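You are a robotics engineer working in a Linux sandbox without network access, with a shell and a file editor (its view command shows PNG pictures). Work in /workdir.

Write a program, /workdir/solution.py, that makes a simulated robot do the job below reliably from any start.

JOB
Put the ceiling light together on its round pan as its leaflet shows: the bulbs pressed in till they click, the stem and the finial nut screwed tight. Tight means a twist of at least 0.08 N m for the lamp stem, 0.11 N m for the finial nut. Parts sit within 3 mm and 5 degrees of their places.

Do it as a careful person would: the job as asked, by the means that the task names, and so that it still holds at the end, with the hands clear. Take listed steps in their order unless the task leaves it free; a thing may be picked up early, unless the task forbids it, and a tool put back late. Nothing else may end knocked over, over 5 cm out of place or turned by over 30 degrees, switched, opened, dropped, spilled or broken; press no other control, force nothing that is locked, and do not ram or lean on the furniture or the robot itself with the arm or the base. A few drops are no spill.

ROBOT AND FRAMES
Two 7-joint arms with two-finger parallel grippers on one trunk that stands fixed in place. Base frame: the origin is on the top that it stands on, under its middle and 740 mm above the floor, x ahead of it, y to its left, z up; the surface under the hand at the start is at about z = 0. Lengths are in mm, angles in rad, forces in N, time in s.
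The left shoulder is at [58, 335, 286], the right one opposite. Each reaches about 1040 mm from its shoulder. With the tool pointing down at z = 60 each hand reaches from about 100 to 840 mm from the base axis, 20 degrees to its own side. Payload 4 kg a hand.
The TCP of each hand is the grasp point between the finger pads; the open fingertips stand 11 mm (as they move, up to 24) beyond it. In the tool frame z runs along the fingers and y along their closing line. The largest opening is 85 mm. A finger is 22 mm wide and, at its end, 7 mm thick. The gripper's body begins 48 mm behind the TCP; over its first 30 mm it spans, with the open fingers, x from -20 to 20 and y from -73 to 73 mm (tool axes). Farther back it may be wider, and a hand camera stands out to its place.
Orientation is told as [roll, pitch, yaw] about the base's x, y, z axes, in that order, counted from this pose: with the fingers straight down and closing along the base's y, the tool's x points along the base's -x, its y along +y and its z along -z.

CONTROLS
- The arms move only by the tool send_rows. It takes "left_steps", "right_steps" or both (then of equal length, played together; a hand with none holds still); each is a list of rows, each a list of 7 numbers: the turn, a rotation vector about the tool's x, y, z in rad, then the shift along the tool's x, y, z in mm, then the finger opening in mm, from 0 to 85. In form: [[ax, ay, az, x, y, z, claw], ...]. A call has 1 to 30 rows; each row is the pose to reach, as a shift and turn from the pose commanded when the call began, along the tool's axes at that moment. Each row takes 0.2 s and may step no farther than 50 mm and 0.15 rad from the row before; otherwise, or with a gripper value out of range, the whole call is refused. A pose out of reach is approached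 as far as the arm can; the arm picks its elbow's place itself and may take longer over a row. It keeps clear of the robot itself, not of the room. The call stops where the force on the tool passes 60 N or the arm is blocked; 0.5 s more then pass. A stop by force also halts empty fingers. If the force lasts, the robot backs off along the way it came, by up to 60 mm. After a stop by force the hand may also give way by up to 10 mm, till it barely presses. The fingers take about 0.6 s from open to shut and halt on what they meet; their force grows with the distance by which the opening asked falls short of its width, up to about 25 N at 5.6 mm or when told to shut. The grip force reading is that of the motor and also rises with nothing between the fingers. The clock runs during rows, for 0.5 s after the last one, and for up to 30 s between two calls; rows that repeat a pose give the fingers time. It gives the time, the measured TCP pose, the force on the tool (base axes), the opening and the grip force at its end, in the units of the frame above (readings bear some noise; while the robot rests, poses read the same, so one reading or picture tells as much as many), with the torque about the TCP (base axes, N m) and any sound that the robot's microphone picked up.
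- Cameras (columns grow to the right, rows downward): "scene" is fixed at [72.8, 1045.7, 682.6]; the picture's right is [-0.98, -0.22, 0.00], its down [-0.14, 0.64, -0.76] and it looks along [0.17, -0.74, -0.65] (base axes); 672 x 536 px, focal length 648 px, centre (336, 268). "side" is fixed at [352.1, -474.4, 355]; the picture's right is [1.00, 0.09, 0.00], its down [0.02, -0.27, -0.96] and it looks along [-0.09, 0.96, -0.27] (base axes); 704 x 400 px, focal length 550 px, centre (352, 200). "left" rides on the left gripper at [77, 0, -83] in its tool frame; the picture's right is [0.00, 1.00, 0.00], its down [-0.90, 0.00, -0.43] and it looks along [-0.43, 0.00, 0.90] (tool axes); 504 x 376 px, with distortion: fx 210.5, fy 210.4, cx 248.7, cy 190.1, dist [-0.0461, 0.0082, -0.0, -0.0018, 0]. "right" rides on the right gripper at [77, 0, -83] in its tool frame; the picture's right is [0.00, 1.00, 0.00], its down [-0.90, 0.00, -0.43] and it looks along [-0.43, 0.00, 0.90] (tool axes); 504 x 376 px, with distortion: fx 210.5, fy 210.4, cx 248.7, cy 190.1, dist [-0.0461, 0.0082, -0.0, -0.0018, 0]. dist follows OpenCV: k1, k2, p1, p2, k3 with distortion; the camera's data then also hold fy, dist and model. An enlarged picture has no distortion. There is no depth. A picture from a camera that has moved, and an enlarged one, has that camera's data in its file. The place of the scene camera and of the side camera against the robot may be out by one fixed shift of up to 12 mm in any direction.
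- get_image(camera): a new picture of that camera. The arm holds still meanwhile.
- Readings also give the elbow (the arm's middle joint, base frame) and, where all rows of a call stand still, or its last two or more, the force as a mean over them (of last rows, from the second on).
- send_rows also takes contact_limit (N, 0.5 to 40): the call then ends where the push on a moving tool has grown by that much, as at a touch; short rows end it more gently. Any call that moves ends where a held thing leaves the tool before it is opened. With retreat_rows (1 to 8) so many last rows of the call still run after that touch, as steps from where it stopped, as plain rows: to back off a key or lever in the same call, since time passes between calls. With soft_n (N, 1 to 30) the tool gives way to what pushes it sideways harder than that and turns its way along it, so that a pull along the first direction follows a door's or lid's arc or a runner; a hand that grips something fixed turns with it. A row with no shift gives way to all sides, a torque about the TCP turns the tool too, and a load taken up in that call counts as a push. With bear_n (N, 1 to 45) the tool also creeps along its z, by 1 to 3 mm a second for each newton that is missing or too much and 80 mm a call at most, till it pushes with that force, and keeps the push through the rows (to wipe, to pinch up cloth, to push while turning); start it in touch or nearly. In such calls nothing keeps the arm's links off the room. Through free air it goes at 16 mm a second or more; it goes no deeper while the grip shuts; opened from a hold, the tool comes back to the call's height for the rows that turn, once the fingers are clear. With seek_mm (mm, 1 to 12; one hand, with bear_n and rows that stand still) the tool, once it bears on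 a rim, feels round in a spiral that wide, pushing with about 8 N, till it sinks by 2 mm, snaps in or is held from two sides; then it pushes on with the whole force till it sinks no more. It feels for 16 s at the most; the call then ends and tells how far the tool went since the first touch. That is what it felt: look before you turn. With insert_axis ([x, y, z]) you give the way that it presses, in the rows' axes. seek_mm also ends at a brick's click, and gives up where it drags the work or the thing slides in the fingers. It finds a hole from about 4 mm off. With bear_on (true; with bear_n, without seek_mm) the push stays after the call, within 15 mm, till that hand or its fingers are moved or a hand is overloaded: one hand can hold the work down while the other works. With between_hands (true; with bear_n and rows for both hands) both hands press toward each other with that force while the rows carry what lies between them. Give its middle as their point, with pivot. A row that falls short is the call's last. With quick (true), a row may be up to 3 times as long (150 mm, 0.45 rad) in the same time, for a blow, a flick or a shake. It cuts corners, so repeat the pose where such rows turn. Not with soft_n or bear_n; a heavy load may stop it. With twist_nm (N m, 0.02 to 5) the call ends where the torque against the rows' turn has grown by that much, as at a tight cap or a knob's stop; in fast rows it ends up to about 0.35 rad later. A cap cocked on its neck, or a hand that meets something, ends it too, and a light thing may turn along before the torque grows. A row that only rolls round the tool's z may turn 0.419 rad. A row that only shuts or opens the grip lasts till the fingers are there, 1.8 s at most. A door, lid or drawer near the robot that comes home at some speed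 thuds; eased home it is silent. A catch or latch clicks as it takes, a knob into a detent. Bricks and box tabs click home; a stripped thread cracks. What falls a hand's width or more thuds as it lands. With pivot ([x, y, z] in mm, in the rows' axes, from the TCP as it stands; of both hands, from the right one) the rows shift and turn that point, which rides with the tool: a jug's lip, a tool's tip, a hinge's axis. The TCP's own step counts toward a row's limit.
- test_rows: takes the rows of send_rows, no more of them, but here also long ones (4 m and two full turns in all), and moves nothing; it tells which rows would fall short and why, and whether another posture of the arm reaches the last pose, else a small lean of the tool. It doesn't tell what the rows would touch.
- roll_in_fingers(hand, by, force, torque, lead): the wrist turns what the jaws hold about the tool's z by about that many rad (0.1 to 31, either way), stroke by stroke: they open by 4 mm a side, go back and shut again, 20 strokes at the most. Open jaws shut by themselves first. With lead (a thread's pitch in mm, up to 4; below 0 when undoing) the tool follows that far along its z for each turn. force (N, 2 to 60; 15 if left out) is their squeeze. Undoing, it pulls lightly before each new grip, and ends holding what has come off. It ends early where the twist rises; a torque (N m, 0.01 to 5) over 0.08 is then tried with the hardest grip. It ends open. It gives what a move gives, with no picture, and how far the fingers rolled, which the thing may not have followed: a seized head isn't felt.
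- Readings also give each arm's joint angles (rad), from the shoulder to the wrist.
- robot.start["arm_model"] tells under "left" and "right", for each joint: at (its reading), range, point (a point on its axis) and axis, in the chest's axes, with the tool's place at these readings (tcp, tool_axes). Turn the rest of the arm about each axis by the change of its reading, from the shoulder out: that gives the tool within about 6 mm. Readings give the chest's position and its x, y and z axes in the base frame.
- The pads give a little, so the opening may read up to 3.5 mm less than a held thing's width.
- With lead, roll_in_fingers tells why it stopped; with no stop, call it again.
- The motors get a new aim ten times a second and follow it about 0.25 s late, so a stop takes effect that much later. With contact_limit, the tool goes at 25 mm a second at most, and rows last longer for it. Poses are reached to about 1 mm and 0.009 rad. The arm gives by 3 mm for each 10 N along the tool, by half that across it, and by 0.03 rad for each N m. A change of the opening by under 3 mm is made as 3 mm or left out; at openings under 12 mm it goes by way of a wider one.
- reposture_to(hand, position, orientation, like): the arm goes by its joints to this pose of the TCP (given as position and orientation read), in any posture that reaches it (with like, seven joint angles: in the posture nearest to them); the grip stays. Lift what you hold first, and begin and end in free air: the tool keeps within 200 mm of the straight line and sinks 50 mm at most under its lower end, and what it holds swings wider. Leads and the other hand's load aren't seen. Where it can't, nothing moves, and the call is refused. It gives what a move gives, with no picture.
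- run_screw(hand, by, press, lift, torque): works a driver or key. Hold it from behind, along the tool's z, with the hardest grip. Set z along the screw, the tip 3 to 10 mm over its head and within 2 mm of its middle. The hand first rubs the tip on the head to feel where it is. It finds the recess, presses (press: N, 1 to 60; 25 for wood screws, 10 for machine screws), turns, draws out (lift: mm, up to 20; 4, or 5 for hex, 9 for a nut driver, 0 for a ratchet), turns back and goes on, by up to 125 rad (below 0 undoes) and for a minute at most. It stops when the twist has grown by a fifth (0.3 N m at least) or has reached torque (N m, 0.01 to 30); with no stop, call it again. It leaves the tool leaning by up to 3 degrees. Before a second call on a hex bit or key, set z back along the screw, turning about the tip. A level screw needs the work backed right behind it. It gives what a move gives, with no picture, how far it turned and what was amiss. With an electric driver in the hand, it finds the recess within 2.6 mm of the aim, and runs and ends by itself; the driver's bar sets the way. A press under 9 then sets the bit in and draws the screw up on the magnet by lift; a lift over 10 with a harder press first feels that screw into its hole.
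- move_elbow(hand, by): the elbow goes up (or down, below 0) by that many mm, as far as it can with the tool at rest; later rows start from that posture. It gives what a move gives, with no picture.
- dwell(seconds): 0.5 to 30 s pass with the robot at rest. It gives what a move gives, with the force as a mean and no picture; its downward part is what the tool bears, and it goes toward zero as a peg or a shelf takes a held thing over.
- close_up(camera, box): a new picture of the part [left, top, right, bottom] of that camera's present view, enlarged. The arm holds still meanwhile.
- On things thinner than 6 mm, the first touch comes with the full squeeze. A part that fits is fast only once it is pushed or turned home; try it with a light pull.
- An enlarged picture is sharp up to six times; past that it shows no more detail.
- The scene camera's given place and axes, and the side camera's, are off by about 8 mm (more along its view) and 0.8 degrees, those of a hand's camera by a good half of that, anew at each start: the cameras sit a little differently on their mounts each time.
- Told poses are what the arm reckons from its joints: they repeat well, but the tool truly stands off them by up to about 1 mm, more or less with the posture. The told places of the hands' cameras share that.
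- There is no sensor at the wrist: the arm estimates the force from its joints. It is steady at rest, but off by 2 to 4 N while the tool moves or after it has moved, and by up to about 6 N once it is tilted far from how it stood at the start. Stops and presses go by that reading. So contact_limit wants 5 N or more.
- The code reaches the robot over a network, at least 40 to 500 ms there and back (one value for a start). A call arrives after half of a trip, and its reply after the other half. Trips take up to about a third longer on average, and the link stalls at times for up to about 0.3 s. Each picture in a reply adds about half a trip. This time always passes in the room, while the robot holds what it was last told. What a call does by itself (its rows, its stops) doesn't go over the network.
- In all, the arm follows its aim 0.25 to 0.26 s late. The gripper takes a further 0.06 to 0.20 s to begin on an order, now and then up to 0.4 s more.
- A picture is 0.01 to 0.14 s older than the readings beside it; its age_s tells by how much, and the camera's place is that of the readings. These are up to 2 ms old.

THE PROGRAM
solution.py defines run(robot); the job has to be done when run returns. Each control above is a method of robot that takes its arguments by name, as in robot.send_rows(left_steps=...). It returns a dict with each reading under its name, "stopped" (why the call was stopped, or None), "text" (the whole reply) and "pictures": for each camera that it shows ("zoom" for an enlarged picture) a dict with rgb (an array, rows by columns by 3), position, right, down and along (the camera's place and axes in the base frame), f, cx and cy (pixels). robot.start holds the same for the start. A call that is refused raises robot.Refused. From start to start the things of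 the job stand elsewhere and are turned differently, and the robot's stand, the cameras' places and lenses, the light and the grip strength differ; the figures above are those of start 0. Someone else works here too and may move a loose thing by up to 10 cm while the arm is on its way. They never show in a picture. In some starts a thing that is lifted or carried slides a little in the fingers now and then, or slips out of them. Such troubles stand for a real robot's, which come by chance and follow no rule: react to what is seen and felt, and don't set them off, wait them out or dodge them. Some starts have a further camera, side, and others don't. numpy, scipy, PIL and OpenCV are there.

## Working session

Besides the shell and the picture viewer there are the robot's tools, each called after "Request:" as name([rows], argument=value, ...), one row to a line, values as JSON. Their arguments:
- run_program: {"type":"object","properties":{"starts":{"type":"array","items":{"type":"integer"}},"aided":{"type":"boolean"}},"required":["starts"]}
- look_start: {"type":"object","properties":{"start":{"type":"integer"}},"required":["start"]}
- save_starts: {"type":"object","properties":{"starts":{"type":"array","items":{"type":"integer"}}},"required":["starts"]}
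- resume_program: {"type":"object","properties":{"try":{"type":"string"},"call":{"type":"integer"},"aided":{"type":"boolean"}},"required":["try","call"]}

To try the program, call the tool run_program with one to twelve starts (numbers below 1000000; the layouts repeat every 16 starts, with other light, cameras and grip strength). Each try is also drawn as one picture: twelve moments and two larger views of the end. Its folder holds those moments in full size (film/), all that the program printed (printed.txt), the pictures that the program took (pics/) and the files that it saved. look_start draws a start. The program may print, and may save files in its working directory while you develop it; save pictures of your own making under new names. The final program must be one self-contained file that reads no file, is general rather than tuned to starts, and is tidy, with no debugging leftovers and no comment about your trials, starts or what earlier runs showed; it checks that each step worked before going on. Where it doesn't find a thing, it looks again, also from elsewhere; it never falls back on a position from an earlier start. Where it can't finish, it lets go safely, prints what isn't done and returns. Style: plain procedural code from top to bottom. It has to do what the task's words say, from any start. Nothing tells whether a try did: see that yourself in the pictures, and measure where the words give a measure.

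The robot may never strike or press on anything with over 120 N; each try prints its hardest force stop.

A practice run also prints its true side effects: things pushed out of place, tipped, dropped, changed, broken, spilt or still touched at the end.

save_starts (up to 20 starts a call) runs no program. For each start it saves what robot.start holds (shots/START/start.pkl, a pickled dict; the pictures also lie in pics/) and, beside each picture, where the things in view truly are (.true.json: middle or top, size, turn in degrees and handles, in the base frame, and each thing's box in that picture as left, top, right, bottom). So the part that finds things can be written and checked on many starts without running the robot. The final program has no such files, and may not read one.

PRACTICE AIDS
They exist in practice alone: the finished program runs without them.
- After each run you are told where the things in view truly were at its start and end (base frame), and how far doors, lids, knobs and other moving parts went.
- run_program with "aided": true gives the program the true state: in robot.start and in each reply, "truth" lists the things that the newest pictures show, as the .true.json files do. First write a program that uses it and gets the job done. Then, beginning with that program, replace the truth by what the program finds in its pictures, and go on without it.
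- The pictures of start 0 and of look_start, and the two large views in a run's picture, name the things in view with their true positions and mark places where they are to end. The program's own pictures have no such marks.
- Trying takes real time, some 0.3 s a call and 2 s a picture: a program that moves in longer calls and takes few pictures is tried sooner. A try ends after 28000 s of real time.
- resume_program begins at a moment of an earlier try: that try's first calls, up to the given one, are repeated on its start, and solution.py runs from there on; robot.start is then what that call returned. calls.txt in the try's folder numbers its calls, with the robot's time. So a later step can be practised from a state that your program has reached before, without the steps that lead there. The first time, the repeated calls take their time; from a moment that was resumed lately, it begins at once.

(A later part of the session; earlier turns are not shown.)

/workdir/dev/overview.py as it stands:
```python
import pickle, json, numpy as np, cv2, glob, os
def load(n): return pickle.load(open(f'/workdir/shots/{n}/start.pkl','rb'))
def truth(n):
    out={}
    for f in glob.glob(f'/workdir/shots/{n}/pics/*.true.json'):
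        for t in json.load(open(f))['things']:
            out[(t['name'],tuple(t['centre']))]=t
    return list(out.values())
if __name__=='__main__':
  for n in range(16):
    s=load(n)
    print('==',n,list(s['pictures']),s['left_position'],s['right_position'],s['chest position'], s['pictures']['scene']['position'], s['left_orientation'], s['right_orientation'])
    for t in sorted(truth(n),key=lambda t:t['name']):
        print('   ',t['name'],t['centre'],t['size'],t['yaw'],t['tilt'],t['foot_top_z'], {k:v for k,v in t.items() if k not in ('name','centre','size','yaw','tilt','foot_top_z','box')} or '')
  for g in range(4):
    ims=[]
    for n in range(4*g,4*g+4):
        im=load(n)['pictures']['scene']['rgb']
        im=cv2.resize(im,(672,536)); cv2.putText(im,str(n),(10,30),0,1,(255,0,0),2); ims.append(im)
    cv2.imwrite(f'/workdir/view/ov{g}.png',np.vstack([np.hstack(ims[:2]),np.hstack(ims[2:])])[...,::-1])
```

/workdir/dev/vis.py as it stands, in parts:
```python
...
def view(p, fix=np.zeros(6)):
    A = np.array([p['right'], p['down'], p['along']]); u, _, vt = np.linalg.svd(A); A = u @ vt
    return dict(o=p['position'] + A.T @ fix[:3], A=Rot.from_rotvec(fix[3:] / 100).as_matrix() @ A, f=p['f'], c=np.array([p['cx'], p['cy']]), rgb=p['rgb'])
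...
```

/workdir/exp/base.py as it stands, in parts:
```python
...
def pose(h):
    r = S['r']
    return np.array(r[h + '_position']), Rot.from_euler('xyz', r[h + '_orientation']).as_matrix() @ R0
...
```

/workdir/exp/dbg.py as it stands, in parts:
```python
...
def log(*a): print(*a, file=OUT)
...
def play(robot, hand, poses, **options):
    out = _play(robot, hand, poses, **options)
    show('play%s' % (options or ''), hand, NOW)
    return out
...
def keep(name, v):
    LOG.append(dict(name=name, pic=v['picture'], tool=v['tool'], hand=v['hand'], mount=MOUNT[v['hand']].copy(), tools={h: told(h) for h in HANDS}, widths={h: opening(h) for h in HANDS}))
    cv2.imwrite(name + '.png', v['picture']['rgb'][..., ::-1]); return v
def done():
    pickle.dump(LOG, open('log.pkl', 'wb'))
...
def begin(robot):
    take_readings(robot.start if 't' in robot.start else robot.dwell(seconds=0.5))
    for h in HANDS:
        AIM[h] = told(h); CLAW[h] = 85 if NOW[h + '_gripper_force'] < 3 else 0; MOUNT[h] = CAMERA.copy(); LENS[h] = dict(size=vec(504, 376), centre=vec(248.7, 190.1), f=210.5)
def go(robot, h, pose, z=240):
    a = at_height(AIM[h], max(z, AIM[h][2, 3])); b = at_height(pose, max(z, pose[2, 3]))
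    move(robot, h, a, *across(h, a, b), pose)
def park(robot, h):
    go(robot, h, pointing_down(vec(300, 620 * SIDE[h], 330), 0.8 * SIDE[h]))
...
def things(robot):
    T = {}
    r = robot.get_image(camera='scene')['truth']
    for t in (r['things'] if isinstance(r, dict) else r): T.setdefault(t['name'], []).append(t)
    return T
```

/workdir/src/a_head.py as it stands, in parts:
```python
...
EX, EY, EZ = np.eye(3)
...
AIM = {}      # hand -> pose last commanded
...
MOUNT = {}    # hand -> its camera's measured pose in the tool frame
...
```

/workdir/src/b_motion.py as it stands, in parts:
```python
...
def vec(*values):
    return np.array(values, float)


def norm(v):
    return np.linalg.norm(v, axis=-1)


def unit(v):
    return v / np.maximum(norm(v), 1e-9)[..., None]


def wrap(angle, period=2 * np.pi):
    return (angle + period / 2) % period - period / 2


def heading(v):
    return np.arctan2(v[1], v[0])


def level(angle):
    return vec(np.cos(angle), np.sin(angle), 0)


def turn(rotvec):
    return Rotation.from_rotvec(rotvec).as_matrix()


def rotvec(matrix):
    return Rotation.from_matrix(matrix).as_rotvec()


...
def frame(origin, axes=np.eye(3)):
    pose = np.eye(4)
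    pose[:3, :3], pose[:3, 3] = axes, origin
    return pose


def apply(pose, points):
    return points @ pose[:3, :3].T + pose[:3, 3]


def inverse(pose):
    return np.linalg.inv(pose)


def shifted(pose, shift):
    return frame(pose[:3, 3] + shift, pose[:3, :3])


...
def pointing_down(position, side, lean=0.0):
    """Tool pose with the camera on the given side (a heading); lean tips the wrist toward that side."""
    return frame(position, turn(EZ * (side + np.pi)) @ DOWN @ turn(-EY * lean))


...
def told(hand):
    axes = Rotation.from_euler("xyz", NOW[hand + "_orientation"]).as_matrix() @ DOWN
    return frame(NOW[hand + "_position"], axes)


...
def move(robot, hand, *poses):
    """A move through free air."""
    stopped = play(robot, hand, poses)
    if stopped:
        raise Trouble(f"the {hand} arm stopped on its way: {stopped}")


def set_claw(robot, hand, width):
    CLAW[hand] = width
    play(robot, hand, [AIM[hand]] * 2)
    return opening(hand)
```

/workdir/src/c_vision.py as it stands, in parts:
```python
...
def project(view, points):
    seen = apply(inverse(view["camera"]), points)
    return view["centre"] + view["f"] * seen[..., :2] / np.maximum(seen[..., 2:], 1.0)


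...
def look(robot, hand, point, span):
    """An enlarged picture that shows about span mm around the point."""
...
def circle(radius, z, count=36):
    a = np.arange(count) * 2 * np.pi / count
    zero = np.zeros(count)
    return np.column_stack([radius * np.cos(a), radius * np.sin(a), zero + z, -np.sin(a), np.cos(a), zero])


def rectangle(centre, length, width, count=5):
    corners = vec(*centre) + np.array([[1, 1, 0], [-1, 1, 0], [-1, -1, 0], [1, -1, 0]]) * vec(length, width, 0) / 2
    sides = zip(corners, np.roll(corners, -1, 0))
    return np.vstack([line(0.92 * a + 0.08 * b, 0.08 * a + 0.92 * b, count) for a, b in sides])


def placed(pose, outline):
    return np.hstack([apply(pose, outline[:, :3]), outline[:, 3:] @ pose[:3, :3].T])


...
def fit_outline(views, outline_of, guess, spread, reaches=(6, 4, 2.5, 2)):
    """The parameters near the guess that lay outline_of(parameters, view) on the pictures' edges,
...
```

```bash
cd /workdir; python3 dev/overview.py 2>&1 | head -150; cat exp/e5.py; cat build.py; cat shots/3/pics/*scene*.true.json | head -c 3500
```

```text
== 0 ['scene', 'right', 'left', 'side'] [452.6, 600.7, 270.5] [376.1, 20.6, 245.5] [0.1, 0.1, 285.9] [  72.8 1045.7  682.6] [0.0, 0.0, 0.002] [0.001, -0.002, 0.002]
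    ball cap [270.0, -25.0, 18.0] [25.0, 25.0, 36.0] -90.0 0 [0.0, 36.0] 
    bulb block [420.0, 210.0, 9.0] [144.0, 48.0, 18.0] -90.0 0 [0.0, 18.0] 
    dome shade [174.0, 603.0, 59.0] [176.0, 176.0, 118.0] 10.0 0 [0.0, 118.0] 
    finial nut [480.0, 286.0, 13.0] [27.0, 25.0, 39.0] 6.0 90 [0.0, 25.0] 
    five tile [359.0, -212.0, 38.0] [42.0, 9.0, 66.0] -90.0 0 [5.0, 71.0] 
    lamp pan [238.0, 350.0, 15.0] [200.0, 200.0, 30.0] -96.0 0 [0.0, 30.0] 
    lamp stem [419.0, 375.0, 68.0] [23.0, 22.0, 124.0] -105.0 0 [6.0, 131.0] 
    leaflet [613.0, 404.0, 133.0] [420.0, 193.0, 265.0] -89.0 0 [0.0, 265.0] 
    light bulb [417.0, 504.0, 19.0] [21.0, 21.0, 61.0] 83.0 90 [8.0, 29.0] 
    light bulb [521.0, 134.0, 11.0] [21.0, 21.0, 61.0] -31.0 90 [0.0, 21.0] 
    light bulb [296.0, 121.0, 11.0] [21.0, 21.0, 61.0] -180.0 90 [-2.0, 24.0] 
    nine tile [359.0, -160.0, 38.0] [42.0, 9.0, 66.0] -90.0 0 [5.0, 71.0] 
    reflector [143.0, 122.0, 20.0] [146.0, 146.0, 40.0] 164.0 0 [0.0, 40.0] 
    sign post [355.0, -20.0, 47.0] [22.0, 21.0, 93.0] -90.0 0 [0.0, 93.0] 
    trim ring [421.0, 505.0, 4.0] [42.0, 40.0, 8.0] -91.0 0 [0.0, 8.0] 
    zero tile [359.0, -108.0, 38.0] [42.0, 9.0, 66.0] -90.0 0 [5.0, 71.0] 
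== 1 ['scene', 'right', 'left', 'side'] [446.4, 501.0, 290.0] [376.2, -5.0, 328.9] [0.2, 0.1, 285.8] [113.2 667.3 843.6] [-0.002, 0.0, -0.001] [0.0, 0.0, 0.0]
    bulb block [420.0, -90.0, 9.0] [144.0, 48.0, 18.0] -90.0 0 [0.0, 18.0] 
    dome shade [321.0, 357.0, 59.0] [176.0, 176.0, 118.0] 14.0 0 [0.0, 118.0] 
    finial nut [469.0, 396.0, 13.0] [27.0, 25.0, 39.0] 142.0 90 [0.0, 25.0] 
    lamp pan [290.0, 113.0, 15.0] [200.0, 200.0, 30.0] -88.0 0 [0.0, 30.0] 
    lamp stem [464.0, 70.0, 68.0] [23.0, 22.0, 124.0] -86.0 0 [6.0, 131.0] 
    leaflet [619.0, 110.0, 133.0] [420.0, 193.0, 265.0] -90.0 0 [0.0, 265.0] 
    light bulb [391.0, 167.0, 11.0] [21.0, 21.0, 61.0] 13.0 90 [-3.0, 25.0] 
    light bulb [542.0, -161.0, 11.0] [21.0, 21.0, 61.0] -30.0 90 [-3.0, 24.0] 
    light bulb [473.0, 12.0, 11.0] [21.0, 21.0, 61.0] 105.0 90 [-4.0, 25.0] 
    reflector [216.0, -137.0, 20.0] [146.0, 146.0, 40.0] 134.0 0 [0.0, 40.0] 
    sign post [355.0, -320.0, 47.0] [22.0, 21.0, 93.0] -90.0 0 [0.0, 93.0] 
    stem block [464.0, 70.0, 13.0] [60.0, 48.0, 26.0] -86.0 0 [0.0, 26.0] 
    trim ring [442.0, 202.0, 4.0] [42.0, 40.0, 8.0] -64.0 0 [0.0, 8.0] 
== 2 ['scene', 'right', 'left', 'side'] [461.3, 287.2, 277.0] [445.9, -111.4, 270.0] [0.1, -0.1, 285.8] [626.3 761.6 669.4] [0.0, 0.0, 0.002] [0.001, 0.002, 0.0]
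    ball cap [270.0, -325.0, 18.0] [25.0, 25.0, 36.0] -90.0 0 [0.0, 36.0] 
    bulb block [420.0, -90.0, 9.0] [144.0, 48.0, 18.0] -90.0 0 [0.0, 18.0] 
    dome shade [276.0, 356.0, 59.0] [176.0, 176.0, 118.0] 154.0 0 [0.0, 118.0] 
    finial nut [410.0, 125.0, 13.0] [27.0, 25.0, 39.0] -22.0 90 [0.0, 25.0] 
    lamp pan [227.0, 103.0, 15.0] [200.0, 200.0, 30.0] 10.0 0 [0.0, 30.0] 
    lamp stem [442.0, 30.0, 68.0] [23.0, 22.0, 124.0] -94.0 0 [6.0, 131.0] 
    leaflet [619.0, 110.0, 133.0] [420.0, 193.0, 265.0] -90.0 0 [0.0, 265.0] 
    light bulb [413.0, -280.0, 11.0] [21.0, 21.0, 61.0] 81.0 90 [-3.0, 24.0] 
    light bulb [508.0, -245.0, 11.0] [21.0, 21.0, 61.0] 19.0 90 [-3.0, 24.0] 
    light bulb [430.0, -220.0, 11.0] [21.0, 21.0, 61.0] 137.0 90 [-2.0, 24.0] 
    nine tile [359.0, -460.0, 38.0] [42.0, 9.0, 66.0] -90.0 0 [5.0, 71.0] 
    reflector [209.0, -188.0, 20.0] [146.0, 146.0, 40.0] 179.0 0 [0.0, 40.0] 
    sign post [355.0, -320.0, 47.0] [22.0, 21.0, 93.0] -90.0 0 [0.0, 93.0] 
    stem block [442.0, 30.0, 13.0] [60.0, 48.0, 26.0] -94.0 0 [0.0, 26.0] 
    trim ring [430.0, 360.0, 4.0] [42.0, 40.0, 8.0] 88.0 0 [0.0, 8.0] 
    zero tile [359.0, -408.0, 38.0] [42.0, 9.0, 66.0] -90.0 0 [5.0, 71.0] 
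== 3 ['scene', 'right', 'left', 'side'] [415.8, 196.3, 275.3] [449.6, -95.9, 256.6] [-0.0, -0.2, 285.8] [253.3 746.8 609.1] [0.0, 0.0, 0.0] [0.0, 0.0, 0.0]
    ball cap [270.0, -425.0, 18.0] [25.0, 25.0, 36.0] -90.0 0 [0.0, 36.0] 
    bulb block [420.0, -190.0, 9.0] [144.0, 48.0, 18.0] -90.0 0 [0.0, 18.0] 
    dome shade [384.0, 291.0, 59.0] [176.0, 176.0, 118.0] -177.0 0 [0.0, 118.0] 
    finial nut [395.0, 148.0, 13.0] [27.0, 25.0, 39.0] 59.0 90 [0.0, 25.0] 
    lamp pan [305.0, 10.0, 15.0] [200.0, 200.0, 30.0] -90.0 0 [0.0, 30.0] 
    lamp stem [473.0, 1.0, 68.0] [23.0, 22.0, 124.0] -97.0 0 [6.0, 131.0] 
    leaflet [616.0, -1.0, 133.0] [420.0, 193.0, 265.0] -90.0 0 [0.0, 265.0] 
    light bulb [465.0, -106.0, 11.0] [21.0, 21.0, 61.0] 38.0 90 [0.0, 21.0] 
    light bulb [382.0, -358.0, 11.0] [21.0, 21.0, 61.0] -110.0 90 [-2.0, 23.0] 
    light bulb [368.0, -152.0, 11.0] [21.0, 21.0, 61.0] 169.0 90 [0.0, 22.0] 
    reflector [247.0, -223.0, 20.0] [146.0, 146.0, 40.0] -16.0 0 [0.0, 40.0] 
    sign post [355.0, -420.0, 47.0] [22.0, 21.0, 93.0] -90.0 0 [0.0, 93.0] 
    stem block [473.0, 1.0, 13.0] [60.0, 48.0, 26.0] -97.0 0 [0.0, 26.0] 
    trim ring [477.0, 119.0, 4.0] [42.0, 40.0, 8.0] -113.0 0 [0.0, 8.0] 
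== 4 ['scene', 'right', 'left', 'side'] [463.6, 593.9, 295.9] [451.2, 91.2, 284.7] [0.1, 0.2, 285.8] [-260.7 1338.5  857.9] [0.0, 0.0, 0.002] [0.001, 0.0, 0.0]
    ball cap [270.0, 75.0, 18.0] [25.0, 25.0, 36.0] -90.0 0 [0.0, 36.0] 
    dome shade [342.0, 776.0, 59.0] [176.0, 176.0, 118.0] 92.0 0 [0.0, 118.0] 
    finial nut [411.0, 645.0, 13.0] [27.0, 25.0, 39.0] 124.0 90 [0.0, 25.0] 
    five tile [359.0, -112.0, 38.0] [42.0, 9.0, 66.0] -90.0 0 [5.0, 71.0] 
    lamp pan [277.0, 494.0, 15.0] [200.0, 200.0, 30.0] -89.0 0 [0.0, 30.0] 
    lamp stem [439.0, 480.0, 68.0] [23.0, 22.0, 124.0] -81.0 0 [6.0, 131.0] 
    leaflet [619.0, 510.0, 133.0] [420.0, 193.0, 265.0] -90.0 0 [0.0, 265.0] 
    light bulb [484.0, 300.0, 11.0] [21.0, 21.0, 61.0] -17.0 90 [-2.0, 24.0] 
    light bulb [469.0, 402.0, 11.0] [21.0, 21.0, 61.0] 63.0 90 [0.0, 21.0] 
    light bulb [326.0, 300.0, 10.0] [21.0, 21.0, 61.0] 175.0 90 [-2.0, 23.0] 
    nine tile [359.0, -60.0, 38.0] [42.0, 9.0, 66.0] -90.0 0 [5.0, 71.0] 
    reflector [200.0, 301.0, 20.0] [146.0, 146.0, 40.0] 87.0 0 [0.0, 40.0] 
    sign post [355.0, 80.0, 47.0] [22.0, 21.0, 93.0] -90.0 0 [0.0, 93.0] 
    stem block [439.0, 480.0, 13.0] [60.0, 48.0, 26.0] -81.0 0 [0.0, 26.0] 
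    trim ring [479.0, 582.0, 4.0] [42.0, 40.0, 8.0] -105.0 0 [0.0, 8.0] 
    zero tile [359.0, -8.0, 38.0] [42.0, 9.0, 66.0] -90.0 0 [5.0, 71.0] 
== 5 ['scene', 'right', 'left', 'side'] [387.6, 504.5, 298.1] [372.2, 57.7, 247.0] [-0.1, -0.0, 285.8] [ -18.9 -222.4  703.4] [0.0, 0.0, 0.002] [0.0, -0.002, 0.002]
    ball cap [270.0, 25.0, 18.0] [25.0, 25.0, 36.0] -90.0 0 [0.0, 36.0] 
    dome shade [258.0, 726.0, 59.0] [176.0, 176.0, 118.0] -6.0 0 [0.0, 118.0] 
    finial nut [426.0, 756.0, 13.0] [27.0, 25.0, 39.0] 57.0 90 [0.0, 25.0] 
    five tile [359.0, -162.0, 38.0] [42.0, 9.0, 66.0] -90.0 0 [5.0, 71.0] 
    lamp pan [275.0, 439.0, 15.0] [200.0, 200.0, 30.0] -93.0 0 [0.0, 30.0] 
    lamp stem [433.0, 425.0, 68.0] [23.0, 22.0, 124.0] -100.0 0 [6.0, 131.0] 
    leaflet [613.0, 456.0, 133.0] [420.0, 193.0, 265.0] -92.0 0 [0.0, 265.0] 
    light bulb [462.0, 363.0, 11.0] [21.0, 21.0, 61.0] 102.0 90 [-3.0, 24.0] 
    light bulb [414.0, 73.0, 11.0] [21.0, 21.0, 61.0] 18.0 90 [-1.0, 22.0] 
    light bulb [469.0, 308.0, 11.0] [21.0, 21.0, 61.0] 152.0 90 [-4.0, 25.0] 
    nine tile [359.0, -110.0, 38.0] [42.0, 9.0, 66.0] -90.0 0 [5.0, 71.0] 
    reflector [197.0, 197.0, 20.0] [146.0, 146.0, 40.0] 98.0 0 [0.0, 40.0] 
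    sign post [355.0, 30.0, 47.0] [22.0, 21.0, 93.0] -90.0 0 [0.0, 93.0] 
    stem block [433.0, 425.0, 13.0] [60.0, 48.0, 26.0] -100.0 0 [0.0, 26.0] 
    trim ring [337.0, 250.0, 4.0] [42.0, 40.0, 8.0] -26.0 0 [0.0, 8.0] 
    zero tile [359.0, -58.0, 38.0] [42.0, 9.0, 66.0] -90.0 0 [5.0, 71.0] 
== 6 ['scene', 'right', 'left', 'side'] [519.3, 250.0, 244.8] [416.8, -193.8, 339.8] [-0.0, 0.0, 285.9] [ 203.8 -976.5  808. ] [0.0, 0.0, 0.0] [0.0, -0.002, 0.0]
    ball cap [270.0, -425.0, 18.0] [25.0, 25.0, 36.0] -90.0 0 [0.0, 36.0] 
    bulb block [420.0, -190.0, 9.0] [144.0, 48.0, 18.0] -90.0 0 [0.0, 18.0] 
    dome shade [345.0, 254.0, 59.0] [176.0, 176.0, 118.0] -137.0 0 [0.0, 118.0] 
    finial nut [464.0, 51.0, 13.0] [27.0, 25.0, 39.0] 96.0 90 [0.0, 25.0] 
    lamp pan [305.0, 10.0, 15.0] [200.0, 200.0, 30.0] -90.0 0 [0.0, 30.0] 
    lamp stem [472.0, -16.0, 68.0] [23.0, 22.0, 124.0] -108.0 0 [6.0, 131.0] 
    leaflet [619.0, 10.0, 133.0] [420.0, 193.0, 265.0] -90.0 0 [0.0, 265.0] 
    light bulb [466.0, -211.0, 11.0] [21.0, 21.0, 61.0] -19.0 90 [0.0, 21.0] 
    light bulb [150.0, -52.0, 19.0] [21.0, 21.0, 61.0] -86.0 90 [8.0, 29.0] 
    light bulb [499.0, -123.0, 10.0] [21.0, 21.0, 61.0] 40.0 90 [-1.0, 22.0] 
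    reflector [252.0, -265.0, 20.0] [146.0, 146.0, 40.0] -73.0 0 [0.0, 40.0] 
    sign post [355.0, -420.0, 47.0] [22.0, 21.0, 93.0] -90.0 0 [0.0, 93.0] 
    stem block [472.0, -16.0, 13.0] [60.0, 48.0, 26.0] -108.0 0 [0.0, 26.0] 
    trim ring [143.0, -60.0, 4.0] [42.0, 40.0, 8.0] 7.0 0 [0.0, 8.0] 
    zero tile [359.0, -508.0, 38.0] [42.0, 9.0, 66.0] -90.0 0 [5.0, 71.0] 
== 7 ['scene', 'right', 'left', 'side'] [456.4, 598.6, 289.4] [376.0, 7.9, 329.8] [-0.0, -0.1, 285.8] [-310.4 -497.2 1178.8] [0.0, 0.0, 0.0] [0.0, 0.0, 0.0]
    bulb block [420.0, -90.0, 9.0] [144.0, 48.0, 18.0] -90.0 0 [0.0, 18.0] 
    dome shade [263.0, 366.0, 59.0] [176.0, 176.0, 118.0] -11.0 0 [0.0, 118.0] 
    finial nut [429.0, 311.0, 13.0] [27.0, 25.0, 39.0] -30.0 90 [0.0, 25.0] 
    lamp pan [286.0, 137.0, 15.0] [200.0, 200.0, 30.0] -92.0 0 [0.0, 30.0] 
    lamp stem [469.0, 37.0, 68.0] [23.0, 22.0, 124.0] -81.0 0 [6.0, 131.0] 
    leaflet [611.0, 132.0, 133.0] [420.0, 193.0, 265.0] -89.0 0 [0.0, 265.0] 
    light bulb [521.0, -158.0, 11.0] [21.0, 21.0, 61.0] 57.0 90 [-3.0, 25.0] 
    light bulb [357.0, -47.0, 11.0] [21.0, 21.0, 61.0] -174.0 90 [-3.0, 24.0] 
    light bulb [101.0, 80.0, 11.0] [21.0, 21.0, 61.0] 90.0 90 [0.0, 21.0] 
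    reflector [267.0, -175.0, 20.0] [146.0, 146.0, 40.0] -96.0 0 [0.0, 40.0] 
    sign post [355.0, -320.0, 47.0] [22.0, 21.0, 93.0] -90.0 0 [0.0, 93.0] 
    stem block [469.0, 37.0, 13.0] [60.0, 48.0, 26.0] -81.0 0 [0.0, 26.0] 
    trim ring [446.0, 150.0, 4.0] [42.0, 40.0, 8.0] 66.0 0 [0.0, 8.0] 
== 8 ['scene', 'right', 'left', 'side'] [393.2, 375.4, 303.7] [376.3, 4.7, 260.5] [-0.0, -0.1, 285.9] [-115.   447.2  909.9] [0.0, -0.003, -0.002] [0.0, 0.0, 0.002]
    ball cap [270.0, -325.0, 18.0] [25.0, 25.0, 36.0] -90.0 0 [0.0, 36.0] 
    bulb block [420.0, -90.0, 9.0] [144.0, 48.0, 18.0] -90.0 0 [0.0, 18.0] 
    dome shade [276.0, 365.0, 59.0] [176.0, 176.0, 118.0] -173.0 0 [0.0, 118.0] 
    finial nut [449.0, 277.0, 13.0] [27.0, 25.0, 39.0] -38.0 90 [0.0, 25.0] 
    lamp pan [263.0, 149.0, 15.0] [200.0, 200.0, 30.0] -89.0 0 [0.0, 30.0] 
    lamp stem [444.0, 41.0, 68.0] [23.0, 22.0, 124.0] -85.0 0 [6.0, 131.0] 
    leaflet [614.0, 58.0, 133.0] [420.0, 193.0, 265.0] -90.0 0 [0.0, 265.0] 
    light bulb [333.0, -242.0, 11.0] [21.0, 21.0, 61.0] -156.0 90 [-3.0, 25.0] 
    light bulb [467.0, -255.0, 11.0] [21.0, 21.0, 61.0] -67.0 90 [0.0, 21.0] 
    light bulb [290.0, -80.0, 11.0] [21.0, 21.0, 61.0] 24.0 90 [0.0, 21.0] 
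    reflector [152.0, -169.0, 20.0] [146.0, 146.0, 40.0] 60.0 0 [0.0, 40.0] 
    sign post [355.0, -320.0, 47.0] [22.0, 21.0, 93.0] -90.0 0 [0.0, 93.0] 
    stem block [444.0, 41.0, 13.0] [60.0, 48.0, 26.0] -85.0 0 [0.0, 26.0] 
    trim ring [471.0, 382.0, 4.0] [42.0, 40.0, 8.0] 91.0 0 [0.0, 8.0] 
== 9 ['scene', 'right', 'left', 'side'] [432.0, 539.1, 305.4] [375.1, 33.2, 286.5] [0.0, 0.0, 285.9] [-211.2 1241.8  988.4] [0.0, 0.0, 0.002] [0.0, 0.0, 0.0]
    ball cap [270.0, -25.0, 18.0] [25.0, 25.0, 36.0] -90.0 0 [0.0, 36.0] 
    bulb block [420.0, 210.0, 9.0] [144.0, 48.0, 18.0] -90.0 0 [0.0, 18.0] 
    dome shade [230.0, 684.0, 59.0] [176.0, 176.0, 118.0] 39.0 0 [0.0, 118.0] 
    finial nut [489.0, 679.0, 13.0] [27.0, 25.0, 39.0] 33.0 90 [0.0, 25.0] 
    five tile [359.0, -212.0, 38.0] [42.0, 9.0, 66.0] -90.0 0 [5.0, 71.0] 
    lamp pan [298.0, 422.0, 15.0] [200.0, 200.0, 30.0] -79.0 0 [0.0, 30.0] 
    lamp stem [471.0, 339.0, 68.0] [23.0, 22.0, 124.0] -101.0 0 [6.0, 131.0] 
def run(robot):
    begin(robot); T = things(robot); calib(robot)
    def views(h, name, c, z, spans, twists, off=0, lean=0):
        c = vec(*c); out = heading(c - shoulder(h))
        for i, a in enumerate(twists):
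            go(robot, h, pointing_down(vec(c[0], c[1], z) + off * level(out + a), out + a, lean), max(z, 180))
            for j, s in enumerate(spans): keep(f'{name}{i}_{j}', look(robot, h, c, s))
    views('right', 'refl', [247, -223, 15], 110, (170, 60), (-1.8, 0, 1.8))
    views('right', 'bulb', [368, -152, 10], 80, (75,), (-1.8, -.9, 0, .9, 1.8), -20)
    views('right', 'stem', [473, 1, 90], 200, (110,), (-2.2, -1.5, 1.8), 0)
    views('right', 'stemtop', [473, 1, 125], 200, (30,), (2.2, 1.2, -1.5), 0)
    go(robot, 'right', pointing_down(vec(420, -80, 190), -2.1, 0.7)); keep('stemside', look(robot, 'right', vec(473, 1, 75), 150))
    park(robot, 'right')
    views('left', 'dome', [384, 291, 100], 190, (260, 60), (-1.8, 0, 1.8))
    views('left', 'fin', [395, 148, 12], 150, (55,), (-1.8, -.9, 0, .9, 1.8), -20)
    views('left', 'ring', [477, 119, 8], 150, (60,), (-2.2, 2.2))
    views('left', 'pan', [305, 10, 15], 140, (240, 30), (-1.5, 1.5))
    park(robot, 'left')
    done()
import sys, glob
parts = sorted(glob.glob('/workdir/src/*.py')) + ['/workdir/' + a for a in sys.argv[1:]]
open('/workdir/solution.py', 'w').write(''.join(open(p).read() for p in parts))
import py_compile; py_compile.compile('/workdir/solution.py', cfile='/tmp/x.pyc', doraise=True)
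{"time_s": 0.0, "things": [{"name": "lamp pan", "centre": [305.0, 10.0, 15.0], "size": [200.0, 200.0, 30.0], "yaw": -90.0, "tilt": 0, "foot_top_z": [0.0, 30.0], "box": [261, 254, 411, 355]}, {"name": "reflector", "centre": [247.0, -223.0, 20.0], "size": [146.0, 146.0, 40.0], "yaw": -16.0, "tilt": 0, "foot_top_z": [0.0, 40.0], "box": [337, 190, 430, 242]}, {"name": "dome shade", "centre": [384.0, 291.0, 59.0], "size": [176.0, 176.0, 118.0], "yaw": -177.0, "tilt": 0, "foot_top_z": [0.0, 118.0], "box": [148, 377, 324, 536]}, {"name": "trim ring", "centre": [477.0, 119.0, 4.0], "size": [42.0, 40.0, 8.0], "yaw": -113.0, "tilt": 0, "foot_top_z": [0.0, 8.0], "box": [173, 339, 208, 367]}, {"name": "light bulb", "centre": [465.0, -106.0, 11.0], "size": [21.0, 21.0, 61.0], "yaw": 38.0, "tilt": 90, "foot_top_z": [0.0, 21.0], "box": [219, 234, 249, 259]}, {"name": "light bulb", "centre": [382.0, -358.0, 11.0], "size": [21.0, 21.0, 61.0], "yaw": -110.0, "tilt": 90, "foot_top_z": [-2.0, 23.0], "box": [293, 160, 326, 176]}, {"name": "light bulb", "centre": [368.0, -152.0, 11.0], "size": [21.0, 21.0, 61.0], "yaw": 169.0, "tilt": 90, "foot_top_z": [0.0, 22.0], "box": [294, 218, 313, 247]}, {"name": "lamp stem", "centre": [473.0, 1.0, 68.0], "size": [23.0, 22.0, 124.0], "yaw": -97.0, "tilt": 0, "foot_top_z": [6.0, 131.0], "box": [199, 215, 219, 286]}, {"name": "finial nut", "centre": [395.0, 148.0, 13.0], "size": [27.0, 25.0, 39.0], "yaw": 59.0, "tilt": 90, "foot_top_z": [0.0, 25.0], "box": [238, 357, 270, 381]}, {"name": "leaflet", "centre": [616.0, -1.0, 133.0], "size": [420.0, 193.0, 265.0], "yaw": -90.0, "tilt": 0, "foot_top_z": [0.0, 265.0], "box": [0, 50, 215, 409]}, {"name": "stem block", "centre": [473.0, 1.0, 13.0], "size": [60.0, 48.0, 26.0], "yaw": -97.0, "tilt": 0, "foot_top_z":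 [0.0, 26.0], "box": [189, 267, 238, 312]}, {"name": "bulb block", "centre": [420.0, -190.0, 9.0], "size": [144.0, 48.0, 18.0], "yaw": -90.0, "tilt": 0, "foot_top_z": [0.0, 18.0], "box": [250, 190, 295, 250]}, {"name": "sign post", "centre": [355.0, -420.0, 47.0], "size": [22.0, 21.0, 93.0], "yaw": -90.0, "tilt": 0, "foot_top_z": [0.0, 93.0], "box": [321, 109, 334, 160]}, {"name": "ball cap", "centre": [270.0, -425.0, 18.0], "size": [25.0, 25.0, 36.0], "yaw": -90.0, "tilt": 0, "foot_top_z": [0.0, 36.0], "box": [367, 139, 381, 160]}]}
```

Request:
look_start(start=3)

```text
t: 0.0
left_position: [415.8, 196.3, 275.3]
left_orientation: [0.0, 0.0, 0.0]
left_ft_force: [0.0, 0.0, 0.0]
left_ft_torque: [0.0, 0.0, 0.0]
left_width: 85.2
left_gripper_force: 0.0
left_joint angles: [-0.232, 0.29, -0.757, 1.71, 0.211, 1.225, 2.564]
left_elbow: [171.0, 363.9, 690.2]
right_position: [449.6, -95.9, 256.6]
right_orientation: [0.0, 0.0, 0.0]
right_ft_force: [0.0, 0.0, 0.0]
right_ft_torque: [0.0, 0.0, 0.0]
right_width: 85.2
right_gripper_force: 0.1
right_joint angles: [0.199, 0.44, -0.508, 1.522, 0.222, 1.237, 2.402]
right_elbow: [234.0, -301.1, 668.0]
chest position: [-0.0, -0.2, 285.8]
chest axes: [[1.0, 0.0, 0.0], [0.0, 1.0, 0.0], [0.0, 0.0, 1.0]]
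pictures: runs/009_start3/pics/000_scene.png, runs/009_start3/pics/000_right.png, runs/009_start3/pics/000_left.png, runs/009_start3/pics/000_side.png
```

View /workdir/runs/009_start3/pics/000_scene.png

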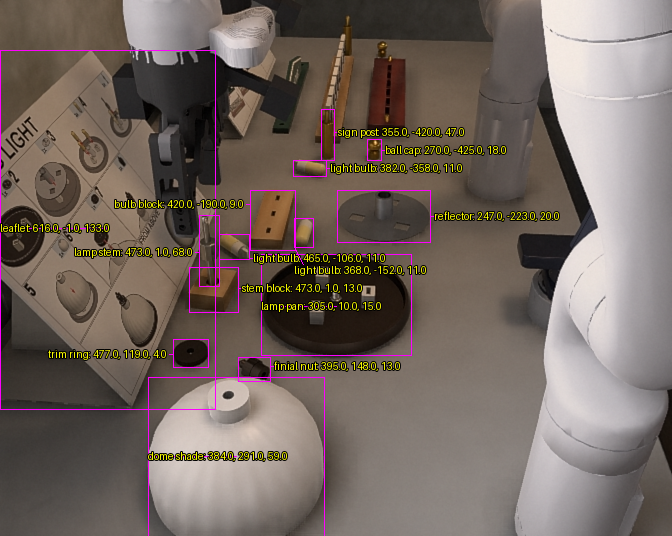

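View /workdir/runs/009_start3/pics/000_side.png

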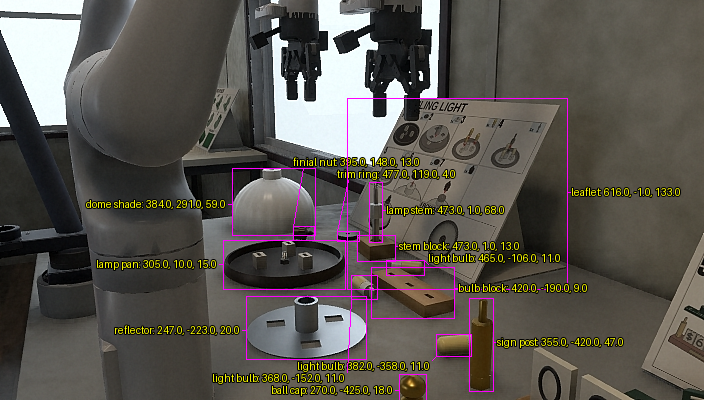

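```bash
cd /workdir; python3 dev/overview.py 2>&1 | sed -n '151,300p' | grep -v tile
```

```text
    leaflet [613.0, 364.0, 133.0] [420.0, 193.0, 265.0] -90.0 0 [0.0, 265.0] 
    light bulb [259.0, 268.0, 11.0] [21.0, 21.0, 61.0] 173.0 90 [-1.0, 22.0] 
    light bulb [414.0, 39.0, 11.0] [21.0, 21.0, 61.0] 30.0 90 [0.0, 22.0] 
    light bulb [366.0, 234.0, 11.0] [21.0, 21.0, 61.0] -176.0 90 [0.0, 21.0] 
    reflector [249.0, 135.0, 20.0] [146.0, 146.0, 40.0] -178.0 0 [0.0, 40.0] 
    sign post [355.0, -20.0, 47.0] [22.0, 21.0, 93.0] -90.0 0 [0.0, 93.0] 
    trim ring [466.0, 484.0, 4.0] [42.0, 40.0, 8.0] 78.0 0 [0.0, 8.0] 
== 10 ['scene', 'right', 'left', 'side'] [457.8, 608.1, 255.2] [373.5, 45.1, 328.7] [-0.1, 0.1, 285.6] [ -3.7 960.5 855.6] [0.0, 0.0, 0.0] [0.0, 0.0, 0.0]
    ball cap [270.0, 75.0, 18.0] [25.0, 25.0, 36.0] -90.0 0 [0.0, 36.0] 
    dome shade [196.0, 746.0, 59.0] [176.0, 176.0, 118.0] 156.0 0 [0.0, 118.0] 
    finial nut [404.0, 437.0, 13.0] [27.0, 25.0, 39.0] -147.0 90 [0.0, 25.0] 
    lamp pan [223.0, 467.0, 15.0] [200.0, 200.0, 30.0] 175.0 0 [0.0, 30.0] 
    lamp stem [468.0, 477.0, 68.0] [23.0, 22.0, 124.0] -91.0 0 [6.0, 131.0] 
    leaflet [613.0, 537.0, 133.0] [420.0, 193.0, 265.0] -90.0 0 [0.0, 265.0] 
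    light bulb [395.0, 730.0, 11.0] [21.0, 21.0, 61.0] 31.0 90 [-3.0, 24.0] 
    light bulb [613.0, 285.0, 11.0] [21.0, 21.0, 61.0] -25.0 90 [0.0, 21.0] 
    light bulb [478.0, 192.0, 11.0] [21.0, 21.0, 61.0] 77.0 90 [0.0, 21.0] 
    reflector [259.0, 210.0, 20.0] [146.0, 146.0, 40.0] -7.0 0 [0.0, 40.0] 
    sign post [355.0, 80.0, 47.0] [22.0, 21.0, 93.0] -90.0 0 [0.0, 93.0] 
    stem block [468.0, 477.0, 13.0] [60.0, 48.0, 26.0] -91.0 0 [0.0, 26.0] 
    trim ring [448.0, 612.0, 4.0] [42.0, 40.0, 8.0] -72.0 0 [0.0, 8.0] 
== 11 ['scene', 'right', 'left', 'side'] [499.2, 311.7, 288.6] [435.3, -148.3, 286.5] [0.0, -0.1, 286.0] [ 258.3 -667.   729.2] [0.0, 0.0, 0.002] [-0.002, -0.002, 0.0]
    ball cap [270.0, -425.0, 18.0] [25.0, 25.0, 36.0] -90.0 0 [0.0, 36.0] 
    bulb block [420.0, -190.0, 9.0] [144.0, 48.0, 18.0] -90.0 0 [0.0, 18.0] 
    dome shade [236.0, 279.0, 59.0] [176.0, 176.0, 118.0] 175.0 0 [0.0, 118.0] 
    finial nut [425.0, 250.0, 13.0] [27.0, 25.0, 39.0] -49.0 90 [0.0, 25.0] 
    lamp pan [236.0, 21.0, 15.0] [200.0, 200.0, 30.0] 7.0 0 [0.0, 30.0] 
    lamp stem [394.0, 76.0, 68.0] [23.0, 22.0, 124.0] -103.0 0 [6.0, 131.0] 
    leaflet [617.0, 33.0, 133.0] [420.0, 193.0, 265.0] -92.0 0 [0.0, 265.0] 
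    light bulb [472.0, -110.0, 11.0] [21.0, 21.0, 61.0] 143.0 90 [-3.0, 24.0] 
    light bulb [356.0, -216.0, 11.0] [21.0, 21.0, 61.0] 179.0 90 [-1.0, 22.0] 
    light bulb [446.0, -310.0, 11.0] [21.0, 21.0, 61.0] 138.0 90 [-1.0, 22.0] 
    reflector [213.0, -230.0, 20.0] [146.0, 146.0, 40.0] -93.0 0 [0.0, 40.0] 
    sign post [355.0, -420.0, 47.0] [22.0, 21.0, 93.0] -90.0 0 [0.0, 93.0] 
    stem block [394.0, 76.0, 13.0] [60.0, 48.0, 26.0] -103.0 0 [0.0, 26.0] 
    trim ring [406.0, 155.0, 4.0] [42.0, 40.0, 8.0] -80.0 0 [0.0, 8.0] 
== 12 ['scene', 'right', 'left', 'side'] [467.6, 276.9, 296.8] [441.4, -127.7, 286.8] [0.1, -0.1, 285.9] [  497.8 -1125.9  1316.5] [0.0, 0.0, 0.002] [0.0, 0.0, 0.002]
    ball cap [270.0, -425.0, 18.0] [25.0, 25.0, 36.0] -90.0 0 [0.0, 36.0] 
    bulb block [412.0, -171.0, 9.0] [144.0, 48.0, 18.0] -92.0 0 [0.0, 18.0] 
    dome shade [305.0, 266.0, 59.0] [176.0, 176.0, 118.0] -13.0 0 [0.0, 118.0] 
    finial nut [468.0, 147.0, 13.0] [27.0, 25.0, 39.0] -31.0 90 [0.0, 25.0] 
    lamp pan [310.0, 33.0, 15.0] [200.0, 200.0, 30.0] -86.0 0 [0.0, 30.0] 
    lamp stem [478.0, -30.0, 68.0] [23.0, 22.0, 124.0] -101.0 0 [6.0, 131.0] 
    leaflet [619.0, 10.0, 133.0] [420.0, 193.0, 265.0] -90.0 0 [0.0, 265.0] 
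    light bulb [364.0, -162.0, 11.0] [21.0, 21.0, 61.0] 178.0 90 [-3.0, 24.0] 
    light bulb [443.0, -331.0, 11.0] [21.0, 21.0, 61.0] 126.0 90 [0.0, 22.0] 
    light bulb [477.0, -119.0, 11.0] [21.0, 21.0, 61.0] -43.0 90 [0.0, 22.0] 
    reflector [211.0, -233.0, 20.0] [146.0, 146.0, 40.0] 1.0 0 [0.0, 40.0] 
    sign post [355.0, -420.0, 47.0] [22.0, 21.0, 93.0] -90.0 0 [0.0, 93.0] 
    stem block [478.0, -30.0, 13.0] [60.0, 48.0, 26.0] -101.0 0 [0.0, 26.0] 
    trim ring [469.0, 43.0, 4.0] [42.0, 40.0, 8.0] -82.0 0 [0.0, 8.0] 
== 13 ['scene', 'right', 'left', 'side'] [471.8, 270.6, 256.8] [430.3, -162.1, 277.7] [0.2, 0.1, 285.9] [-66.7 455.1 807.9] [0.0, -0.002, 0.002] [0.0, -0.002, 0.002]
    ball cap [270.0, -425.0, 18.0] [25.0, 25.0, 36.0] -90.0 0 [0.0, 36.0] 
    bulb block [420.0, -190.0, 9.0] [144.0, 48.0, 18.0] -90.0 0 [0.0, 18.0] 
    dome shade [374.0, 234.0, 59.0] [176.0, 176.0, 118.0] -30.0 0 [0.0, 118.0] 
    finial nut [358.0, 74.0, 13.0] [27.0, 25.0, 39.0] 174.0 90 [0.0, 25.0] 
    lamp pan [215.0, -10.0, 15.0] [200.0, 200.0, 30.0] -87.0 0 [0.0, 30.0] 
    lamp stem [384.0, -4.0, 68.0] [23.0, 22.0, 124.0] -68.0 0 [6.0, 131.0] 
    leaflet [619.0, 10.0, 133.0] [420.0, 193.0, 265.0] -90.0 0 [0.0, 265.0] 
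    light bulb [485.0, 57.0, 18.0] [21.0, 21.0, 61.0] 5.0 110 [-2.0, 38.0] 
    light bulb [479.0, -179.0, 11.0] [21.0, 21.0, 61.0] -54.0 90 [-2.0, 23.0] 
    light bulb [465.0, -73.0, 11.0] [21.0, 21.0, 61.0] 95.0 90 [-2.0, 23.0] 
    reflector [274.0, -265.0, 20.0] [146.0, 146.0, 40.0] 141.0 0 [0.0, 40.0] 
    sign post [355.0, -420.0, 47.0] [22.0, 21.0, 93.0] -90.0 0 [0.0, 93.0] 
    stem block [384.0, -4.0, 13.0] [60.0, 48.0, 26.0] -68.0 0 [0.0, 26.0] 
    trim ring [462.0, 56.0, 4.0] [42.0, 40.0, 8.0] 21.0 0 [0.0, 8.0] 
== 14 ['scene', 'right', 'left', 'side'] [412.4, 628.6, 322.0] [373.3, 48.1, 311.2] [0.1, 0.1, 285.8] [  57.6 1048.5  621.7] [-0.003, 0.002, -0.002] [0.0, 0.0, 0.0]
    ball cap [270.0, -75.0, 18.0] [25.0, 25.0, 36.0] -90.0 0 [0.0, 36.0] 
    bulb block [417.0, 168.0, 9.0] [144.0, 48.0, 18.0] -92.0 0 [0.0, 18.0] 
    dome shade [312.0, 631.0, 59.0] [176.0, 176.0, 118.0] -87.0 0 [0.0, 118.0] 
    finial nut [458.0, 518.0, 13.0] [27.0, 25.0, 39.0] 52.0 90 [0.0, 25.0] 
    lamp pan [287.0, 382.0, 15.0] [200.0, 200.0, 30.0] -97.0 0 [0.0, 30.0] 
    lamp stem [438.0, 315.0, 68.0] [23.0, 22.0, 124.0] -92.0 0 [6.0, 131.0] 
    leaflet [619.0, 360.0, 133.0] [420.0, 193.0, 265.0] -90.0 0 [0.0, 265.0] 
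    light bulb [485.0, 194.0, 11.0] [21.0, 21.0, 61.0] -65.0 90 [-2.0, 24.0] 
    light bulb [466.0, 119.0, 11.0] [21.0, 21.0, 61.0] 26.0 90 [-2.0, 23.0] 
    light bulb [414.0, 16.0, 11.0] [21.0, 21.0, 61.0] 75.0 90 [-1.0, 22.0] 
    reflector [197.0, 79.0, 20.0] [146.0, 146.0, 40.0] -110.0 0 [0.0, 40.0] 
    sign post [355.0, -70.0, 47.0] [22.0, 21.0, 93.0] -90.0 0 [0.0, 93.0] 
    stem block [438.0, 315.0, 13.0] [60.0, 48.0, 26.0] -92.0 0 [0.0, 26.0] 
    trim ring [483.0, 241.0, 4.0] [42.0, 40.0, 8.0] -71.0 0 [0.0, 8.0] 
== 15 ['scene', 'right', 'left', 'side'] [454.9, 599.5, 262.0] [451.2, 87.5, 282.0] [0.0, 0.0, 285.8] [-145.9 1088.4  605.9] [0.0, 0.0, 0.0] [0.0, 0.0, 0.002]
    ball cap [220.0, 25.0, 18.0] [25.0, 25.0, 36.0] -90.0 0 [0.0, 36.0] 
    bulb block [370.0, 260.0, 9.0] [144.0, 48.0, 18.0] -90.0 0 [0.0, 18.0] 
    dome shade [216.0, 694.0, 59.0] [176.0, 176.0, 118.0] -117.0 0 [0.0, 118.0] 
    finial nut [404.0, 579.0, 13.0] [27.0, 25.0, 39.0] 8.0 90 [0.0, 25.0] 
    lamp pan [255.0, 460.0, 15.0] [200.0, 200.0, 30.0] -90.0 0 [0.0, 30.0] 
    lamp stem [396.0, 429.0, 68.0] [23.0, 22.0, 124.0] -93.0 0 [6.0, 131.0] 
    leaflet [559.0, 449.0, 133.0] [420.0, 193.0, 265.0] -93.0 0 [0.0, 265.0] 
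    light bulb [276.0, 144.0, 11.0] [21.0, 21.0, 61.0] 128.0 90 [-3.0, 25.0] 
    light bulb [223.0, 331.0, 11.0] [21.0, 21.0, 61.0] 87.0 90 [-3.0, 24.0] 
    light bulb [405.0, 126.0, 11.0] [21.0, 21.0, 61.0] 76.0 90 [0.0, 21.0] 
    reflector [84.0, 153.0, 20.0] [146.0, 146.0, 40.0] -160.0 0 [0.0, 40.0] 
    sign post [305.0, 30.0, 47.0] [22.0, 21.0, 93.0] -90.0 0 [0.0, 93.0] 
    stem block [396.0, 429.0, 13.0] [60.0, 48.0, 26.0] -93.0 0 [0.0, 26.0] 
    trim ring [397.0, 683.0, 4.0] [42.0, 40.0, 8.0] 31.0 0 [0.0, 8.0] 
```

```bash
cd /workdir; cat > src/e_parts.py <<'EOF'


# ---------------------------------------------------------------- the parts' shapes
# A part's frame has its z along the part's axis and its origin at the lower end.

SOCKETS = [43.1 * level(np.radians(120 * k - 90)) for k in range(3)]
SOCKET_TOP = 29.7
BULB = [(10, 10.25), (26, 10.25), (26.1, 10.5), (51, 10.5), (55, 9.4), (58, 7.3), (60.2, 4)]
FINIAL = [(0, 11.65), (11.4, 11.65), (11.5, 12.7), (24.5, 12.7), (24.6, 9), (28.5, 4.3), (33, 5.75), (38.5, 2.5)]


def silhouette(profile, pose, view, step=2.5):
    """Both flanks of a turned shape, given by heights and radii, as the camera sees them."""
    eye = apply(inverse(pose), view["camera"][:3, 3])
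    heights, radii = np.array(profile, float).T
    h = np.arange(heights[0] + step / 2, heights[-1], step)
    r = np.interp(h, heights, radii)
    slope = (np.interp(h + 0.01, heights, radii) - r) / 0.01
    half = np.arccos(np.clip((r - slope * (h - eye[2])) / norm(eye[:2]), -1, 1))
    a, h, r, slope = np.append(heading(eye) + half, heading(eye) - half), *(np.tile(v, 2) for v in (h, r, slope))
    points = np.column_stack([r * np.cos(a), r * np.sin(a), h])
    along = unit(np.cross(np.column_stack([np.cos(a), np.sin(a), -slope]), points - eye))
    return placed(pose, np.hstack([points, along]))


def arc(radius, z, pose, view, near=True, count=9, width=1.2):
    """The part of a circle about the part's axis that is nearest to the camera, or farthest from it."""
    a = heading(apply(inverse(pose), view["camera"][:3, 3])) + np.linspace(-width, width, count) + (0 if near else np.pi)
    zero = np.zeros(count)
    return placed(pose, np.column_stack([radius * np.cos(a), radius * np.sin(a), zero + z, -np.sin(a), np.cos(a), zero]))


def pan_outline(pose, view):
    tops = [rectangle(socket + SOCKET_TOP * EZ, *size) for socket in SOCKETS for size in ((21.14, 17.11), (14.7, 5.53))]
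    return placed(pose, np.vstack(tops))


def reflector_outline(pose, view):
    holes = [rectangle(socket + 2 * EZ, 22.84, 18.81) for socket in SOCKETS]
    return placed(pose, np.vstack([circle(74.45, 2, 60), circle(14.5, 40, 20), circle(10.7, 40, 20), *holes]))


def bulb_outline(pose, view):
    return np.vstack([silhouette(BULB, pose, view), arc(10.25, 10, pose, view), arc(10.4, 26, pose, view)])


def finial_outline(pose, view):
    return np.vstack([silhouette(FINIAL, pose, view, 1.5), arc(11.65, 0, pose, view)])


def ring_outline(pose, view):
    return placed(pose, np.vstack([circle(21.1, 7, 36), circle(4.77, 7, 16)]))


def dome_outline(pose, view):
    return placed(pose, np.vstack([circle(19.6, 117.8, 36), circle(5.54, 117.8, 20)]))


def lying(position, toward):
    """The pose of a part that lies with its axis along the heading."""
    return frame(position, np.array([np.cross(EZ, level(toward)), EZ, level(toward)]).T)


def fit_part(views, outline_of, pose, shift, spin, reaches=(8, 5, 3, 2)):
    """The pose near the given one that fits the pictures; shift and spin tell how far it may go on its own axes."""
    def moved(x):
        return pose @ frame(x[:3], turn(x[3:]))

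    best, share = fit_outline(views, lambda x, view: outline_of(moved(x), view), np.zeros(6),
                              np.maximum(vec(*shift, *spin), 1e-4), reaches)
    return moved(best), share
EOF
cat >> exp/dbg.py <<'EOF'
def draw(name, v, outline=None):
    keep(name, v)
    im = v['picture']['rgb'].copy(); im = np.ascontiguousarray(im)
    if outline is not None:
        for u in project(v, outline[:, :3]):
            if np.isfinite(u).all() and abs(u).max() < 5000: cv2.circle(im, tuple(np.round(u).astype(int)), 1, (255, 0, 0), -1)
    cv2.imwrite(name + '.png', im[..., ::-1]); return v
def P(pose): return np.round(pose[:3, 3], 2).tolist(), np.round(np.degrees(rotvec(pose[:3, :3])), 2).tolist()
def upright(t, z=0): return frame(vec(t['centre'][0], t['centre'][1], z), turn(EZ * np.radians(t['yaw'])))
M3 = dict(left=np.array([[0.00026,-0.90394,-0.42768,76.9223],[1,0.00081,-0.00109,0.88042],[0.00133,-0.42768,0.90394,-82.77664],[0,0,0,1]]), right=np.array([[-2e-05,-0.90066,-0.43455,75.85817],[0.99998,-0.00288,0.00592,3.83633],[-0.00659,-0.43454,0.90064,-81.75841],[0,0,0,1]]))
def refit(robot, h, name, outline_of, pose, centre, span, shift, spin, reaches=(8, 5, 3, 2)):
    v = look(robot, h, apply(pose, vec(*centre)), span)
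    out, share = fit_part([v], outline_of, pose, shift, spin, reaches); draw(name, v, outline_of(out, v)); log(name, P(out), round(share, 2))
    return out, v
EOF
cat > exp/e6.py <<'EOF'
def run(robot):
    begin(robot); T = things(robot); MOUNT.update(M3)
    park(robot, 'left'); h = 'right'
    pan = upright(T['lamp pan'][0]); refl = upright(T['reflector'][0])
    dyaw = wrap(heading(pan[:3, 0]) - heading(refl[:3, 0])); side = 0.7 - dyaw / 2
    go(robot, h, pointing_down(pan[:3, 3] + 110 * EZ, side + dyaw))
    pan, v = refit(robot, h, 'pan', pan_outline, pan, (0, 0, 29), 120, (2, 2, 2), (0.002, 0.002, 0.03))
    go(robot, h, pointing_down(refl[:3, 3] + 110 * EZ, side), 150)
    refl, v = refit(robot, h, 'refl', reflector_outline, refl, (0, 0, 10), 170, (2, 2, 2), (0.002, 0.002, 0.03))
    set_claw(robot, h, 50)
    g = pointing_down(refl[:3, 3] + 34 * EZ, side)
    move(robot, h, g); log(set_claw(robot, h, 0))
    move(robot, h, shifted(g, 70 * EZ))
    held = AIM[h] @ inverse(g) @ refl
    held, v = refit(robot, h, 'held', reflector_outline, held, (0, 0, 10), 170, (2, 2, 2), (0.02, 0.02, 0.03))
    rel = inverse(v['tool']) @ held; log('rel', P(rel), 'was', P(inverse(g) @ refl))
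    go(robot, h, shifted(pan, 45 * EZ) @ inverse(rel), 110)
    held, v = refit(robot, h, 'held2', reflector_outline, AIM[h] @ rel, (0, 0, 10), 170, (2, 2, 2), (0.02, 0.02, 0.03))
    fix = shifted(pan, 33 * EZ) @ inverse(held); log('fix', P(fix))
    move(robot, h, fix @ AIM[h])
    draw('above', look(robot, h, pan[:3, 3] + 30 * EZ, 130))
    play(robot, h, [shifted(AIM[h], -35 * EZ)], contact_limit=8)
    log('reflector at', P(told(h) @ rel))
    draw('down', look(robot, h, pan[:3, 3] + 10 * EZ, 170))
    set_claw(robot, h, 40); move(robot, h, shifted(AIM[h], 70 * EZ)); set_claw(robot, h, 85)
    held, v = refit(robot, h, 'after', reflector_outline, AIM[h] @ frame(70 * EZ) @ rel, (0, 0, 10), 170, (2, 2, 2), (0.02, 0.02, 0.03))
    pan, v = refit(robot, h, 'pan2', pan_outline, pan, (0, 0, 29), 120, (2, 2, 2), (0.002, 0.002, 0.03))
    done()
EOF
python3 build.py exp/dbg.py exp/e6.py
```

```text
(no output)
```

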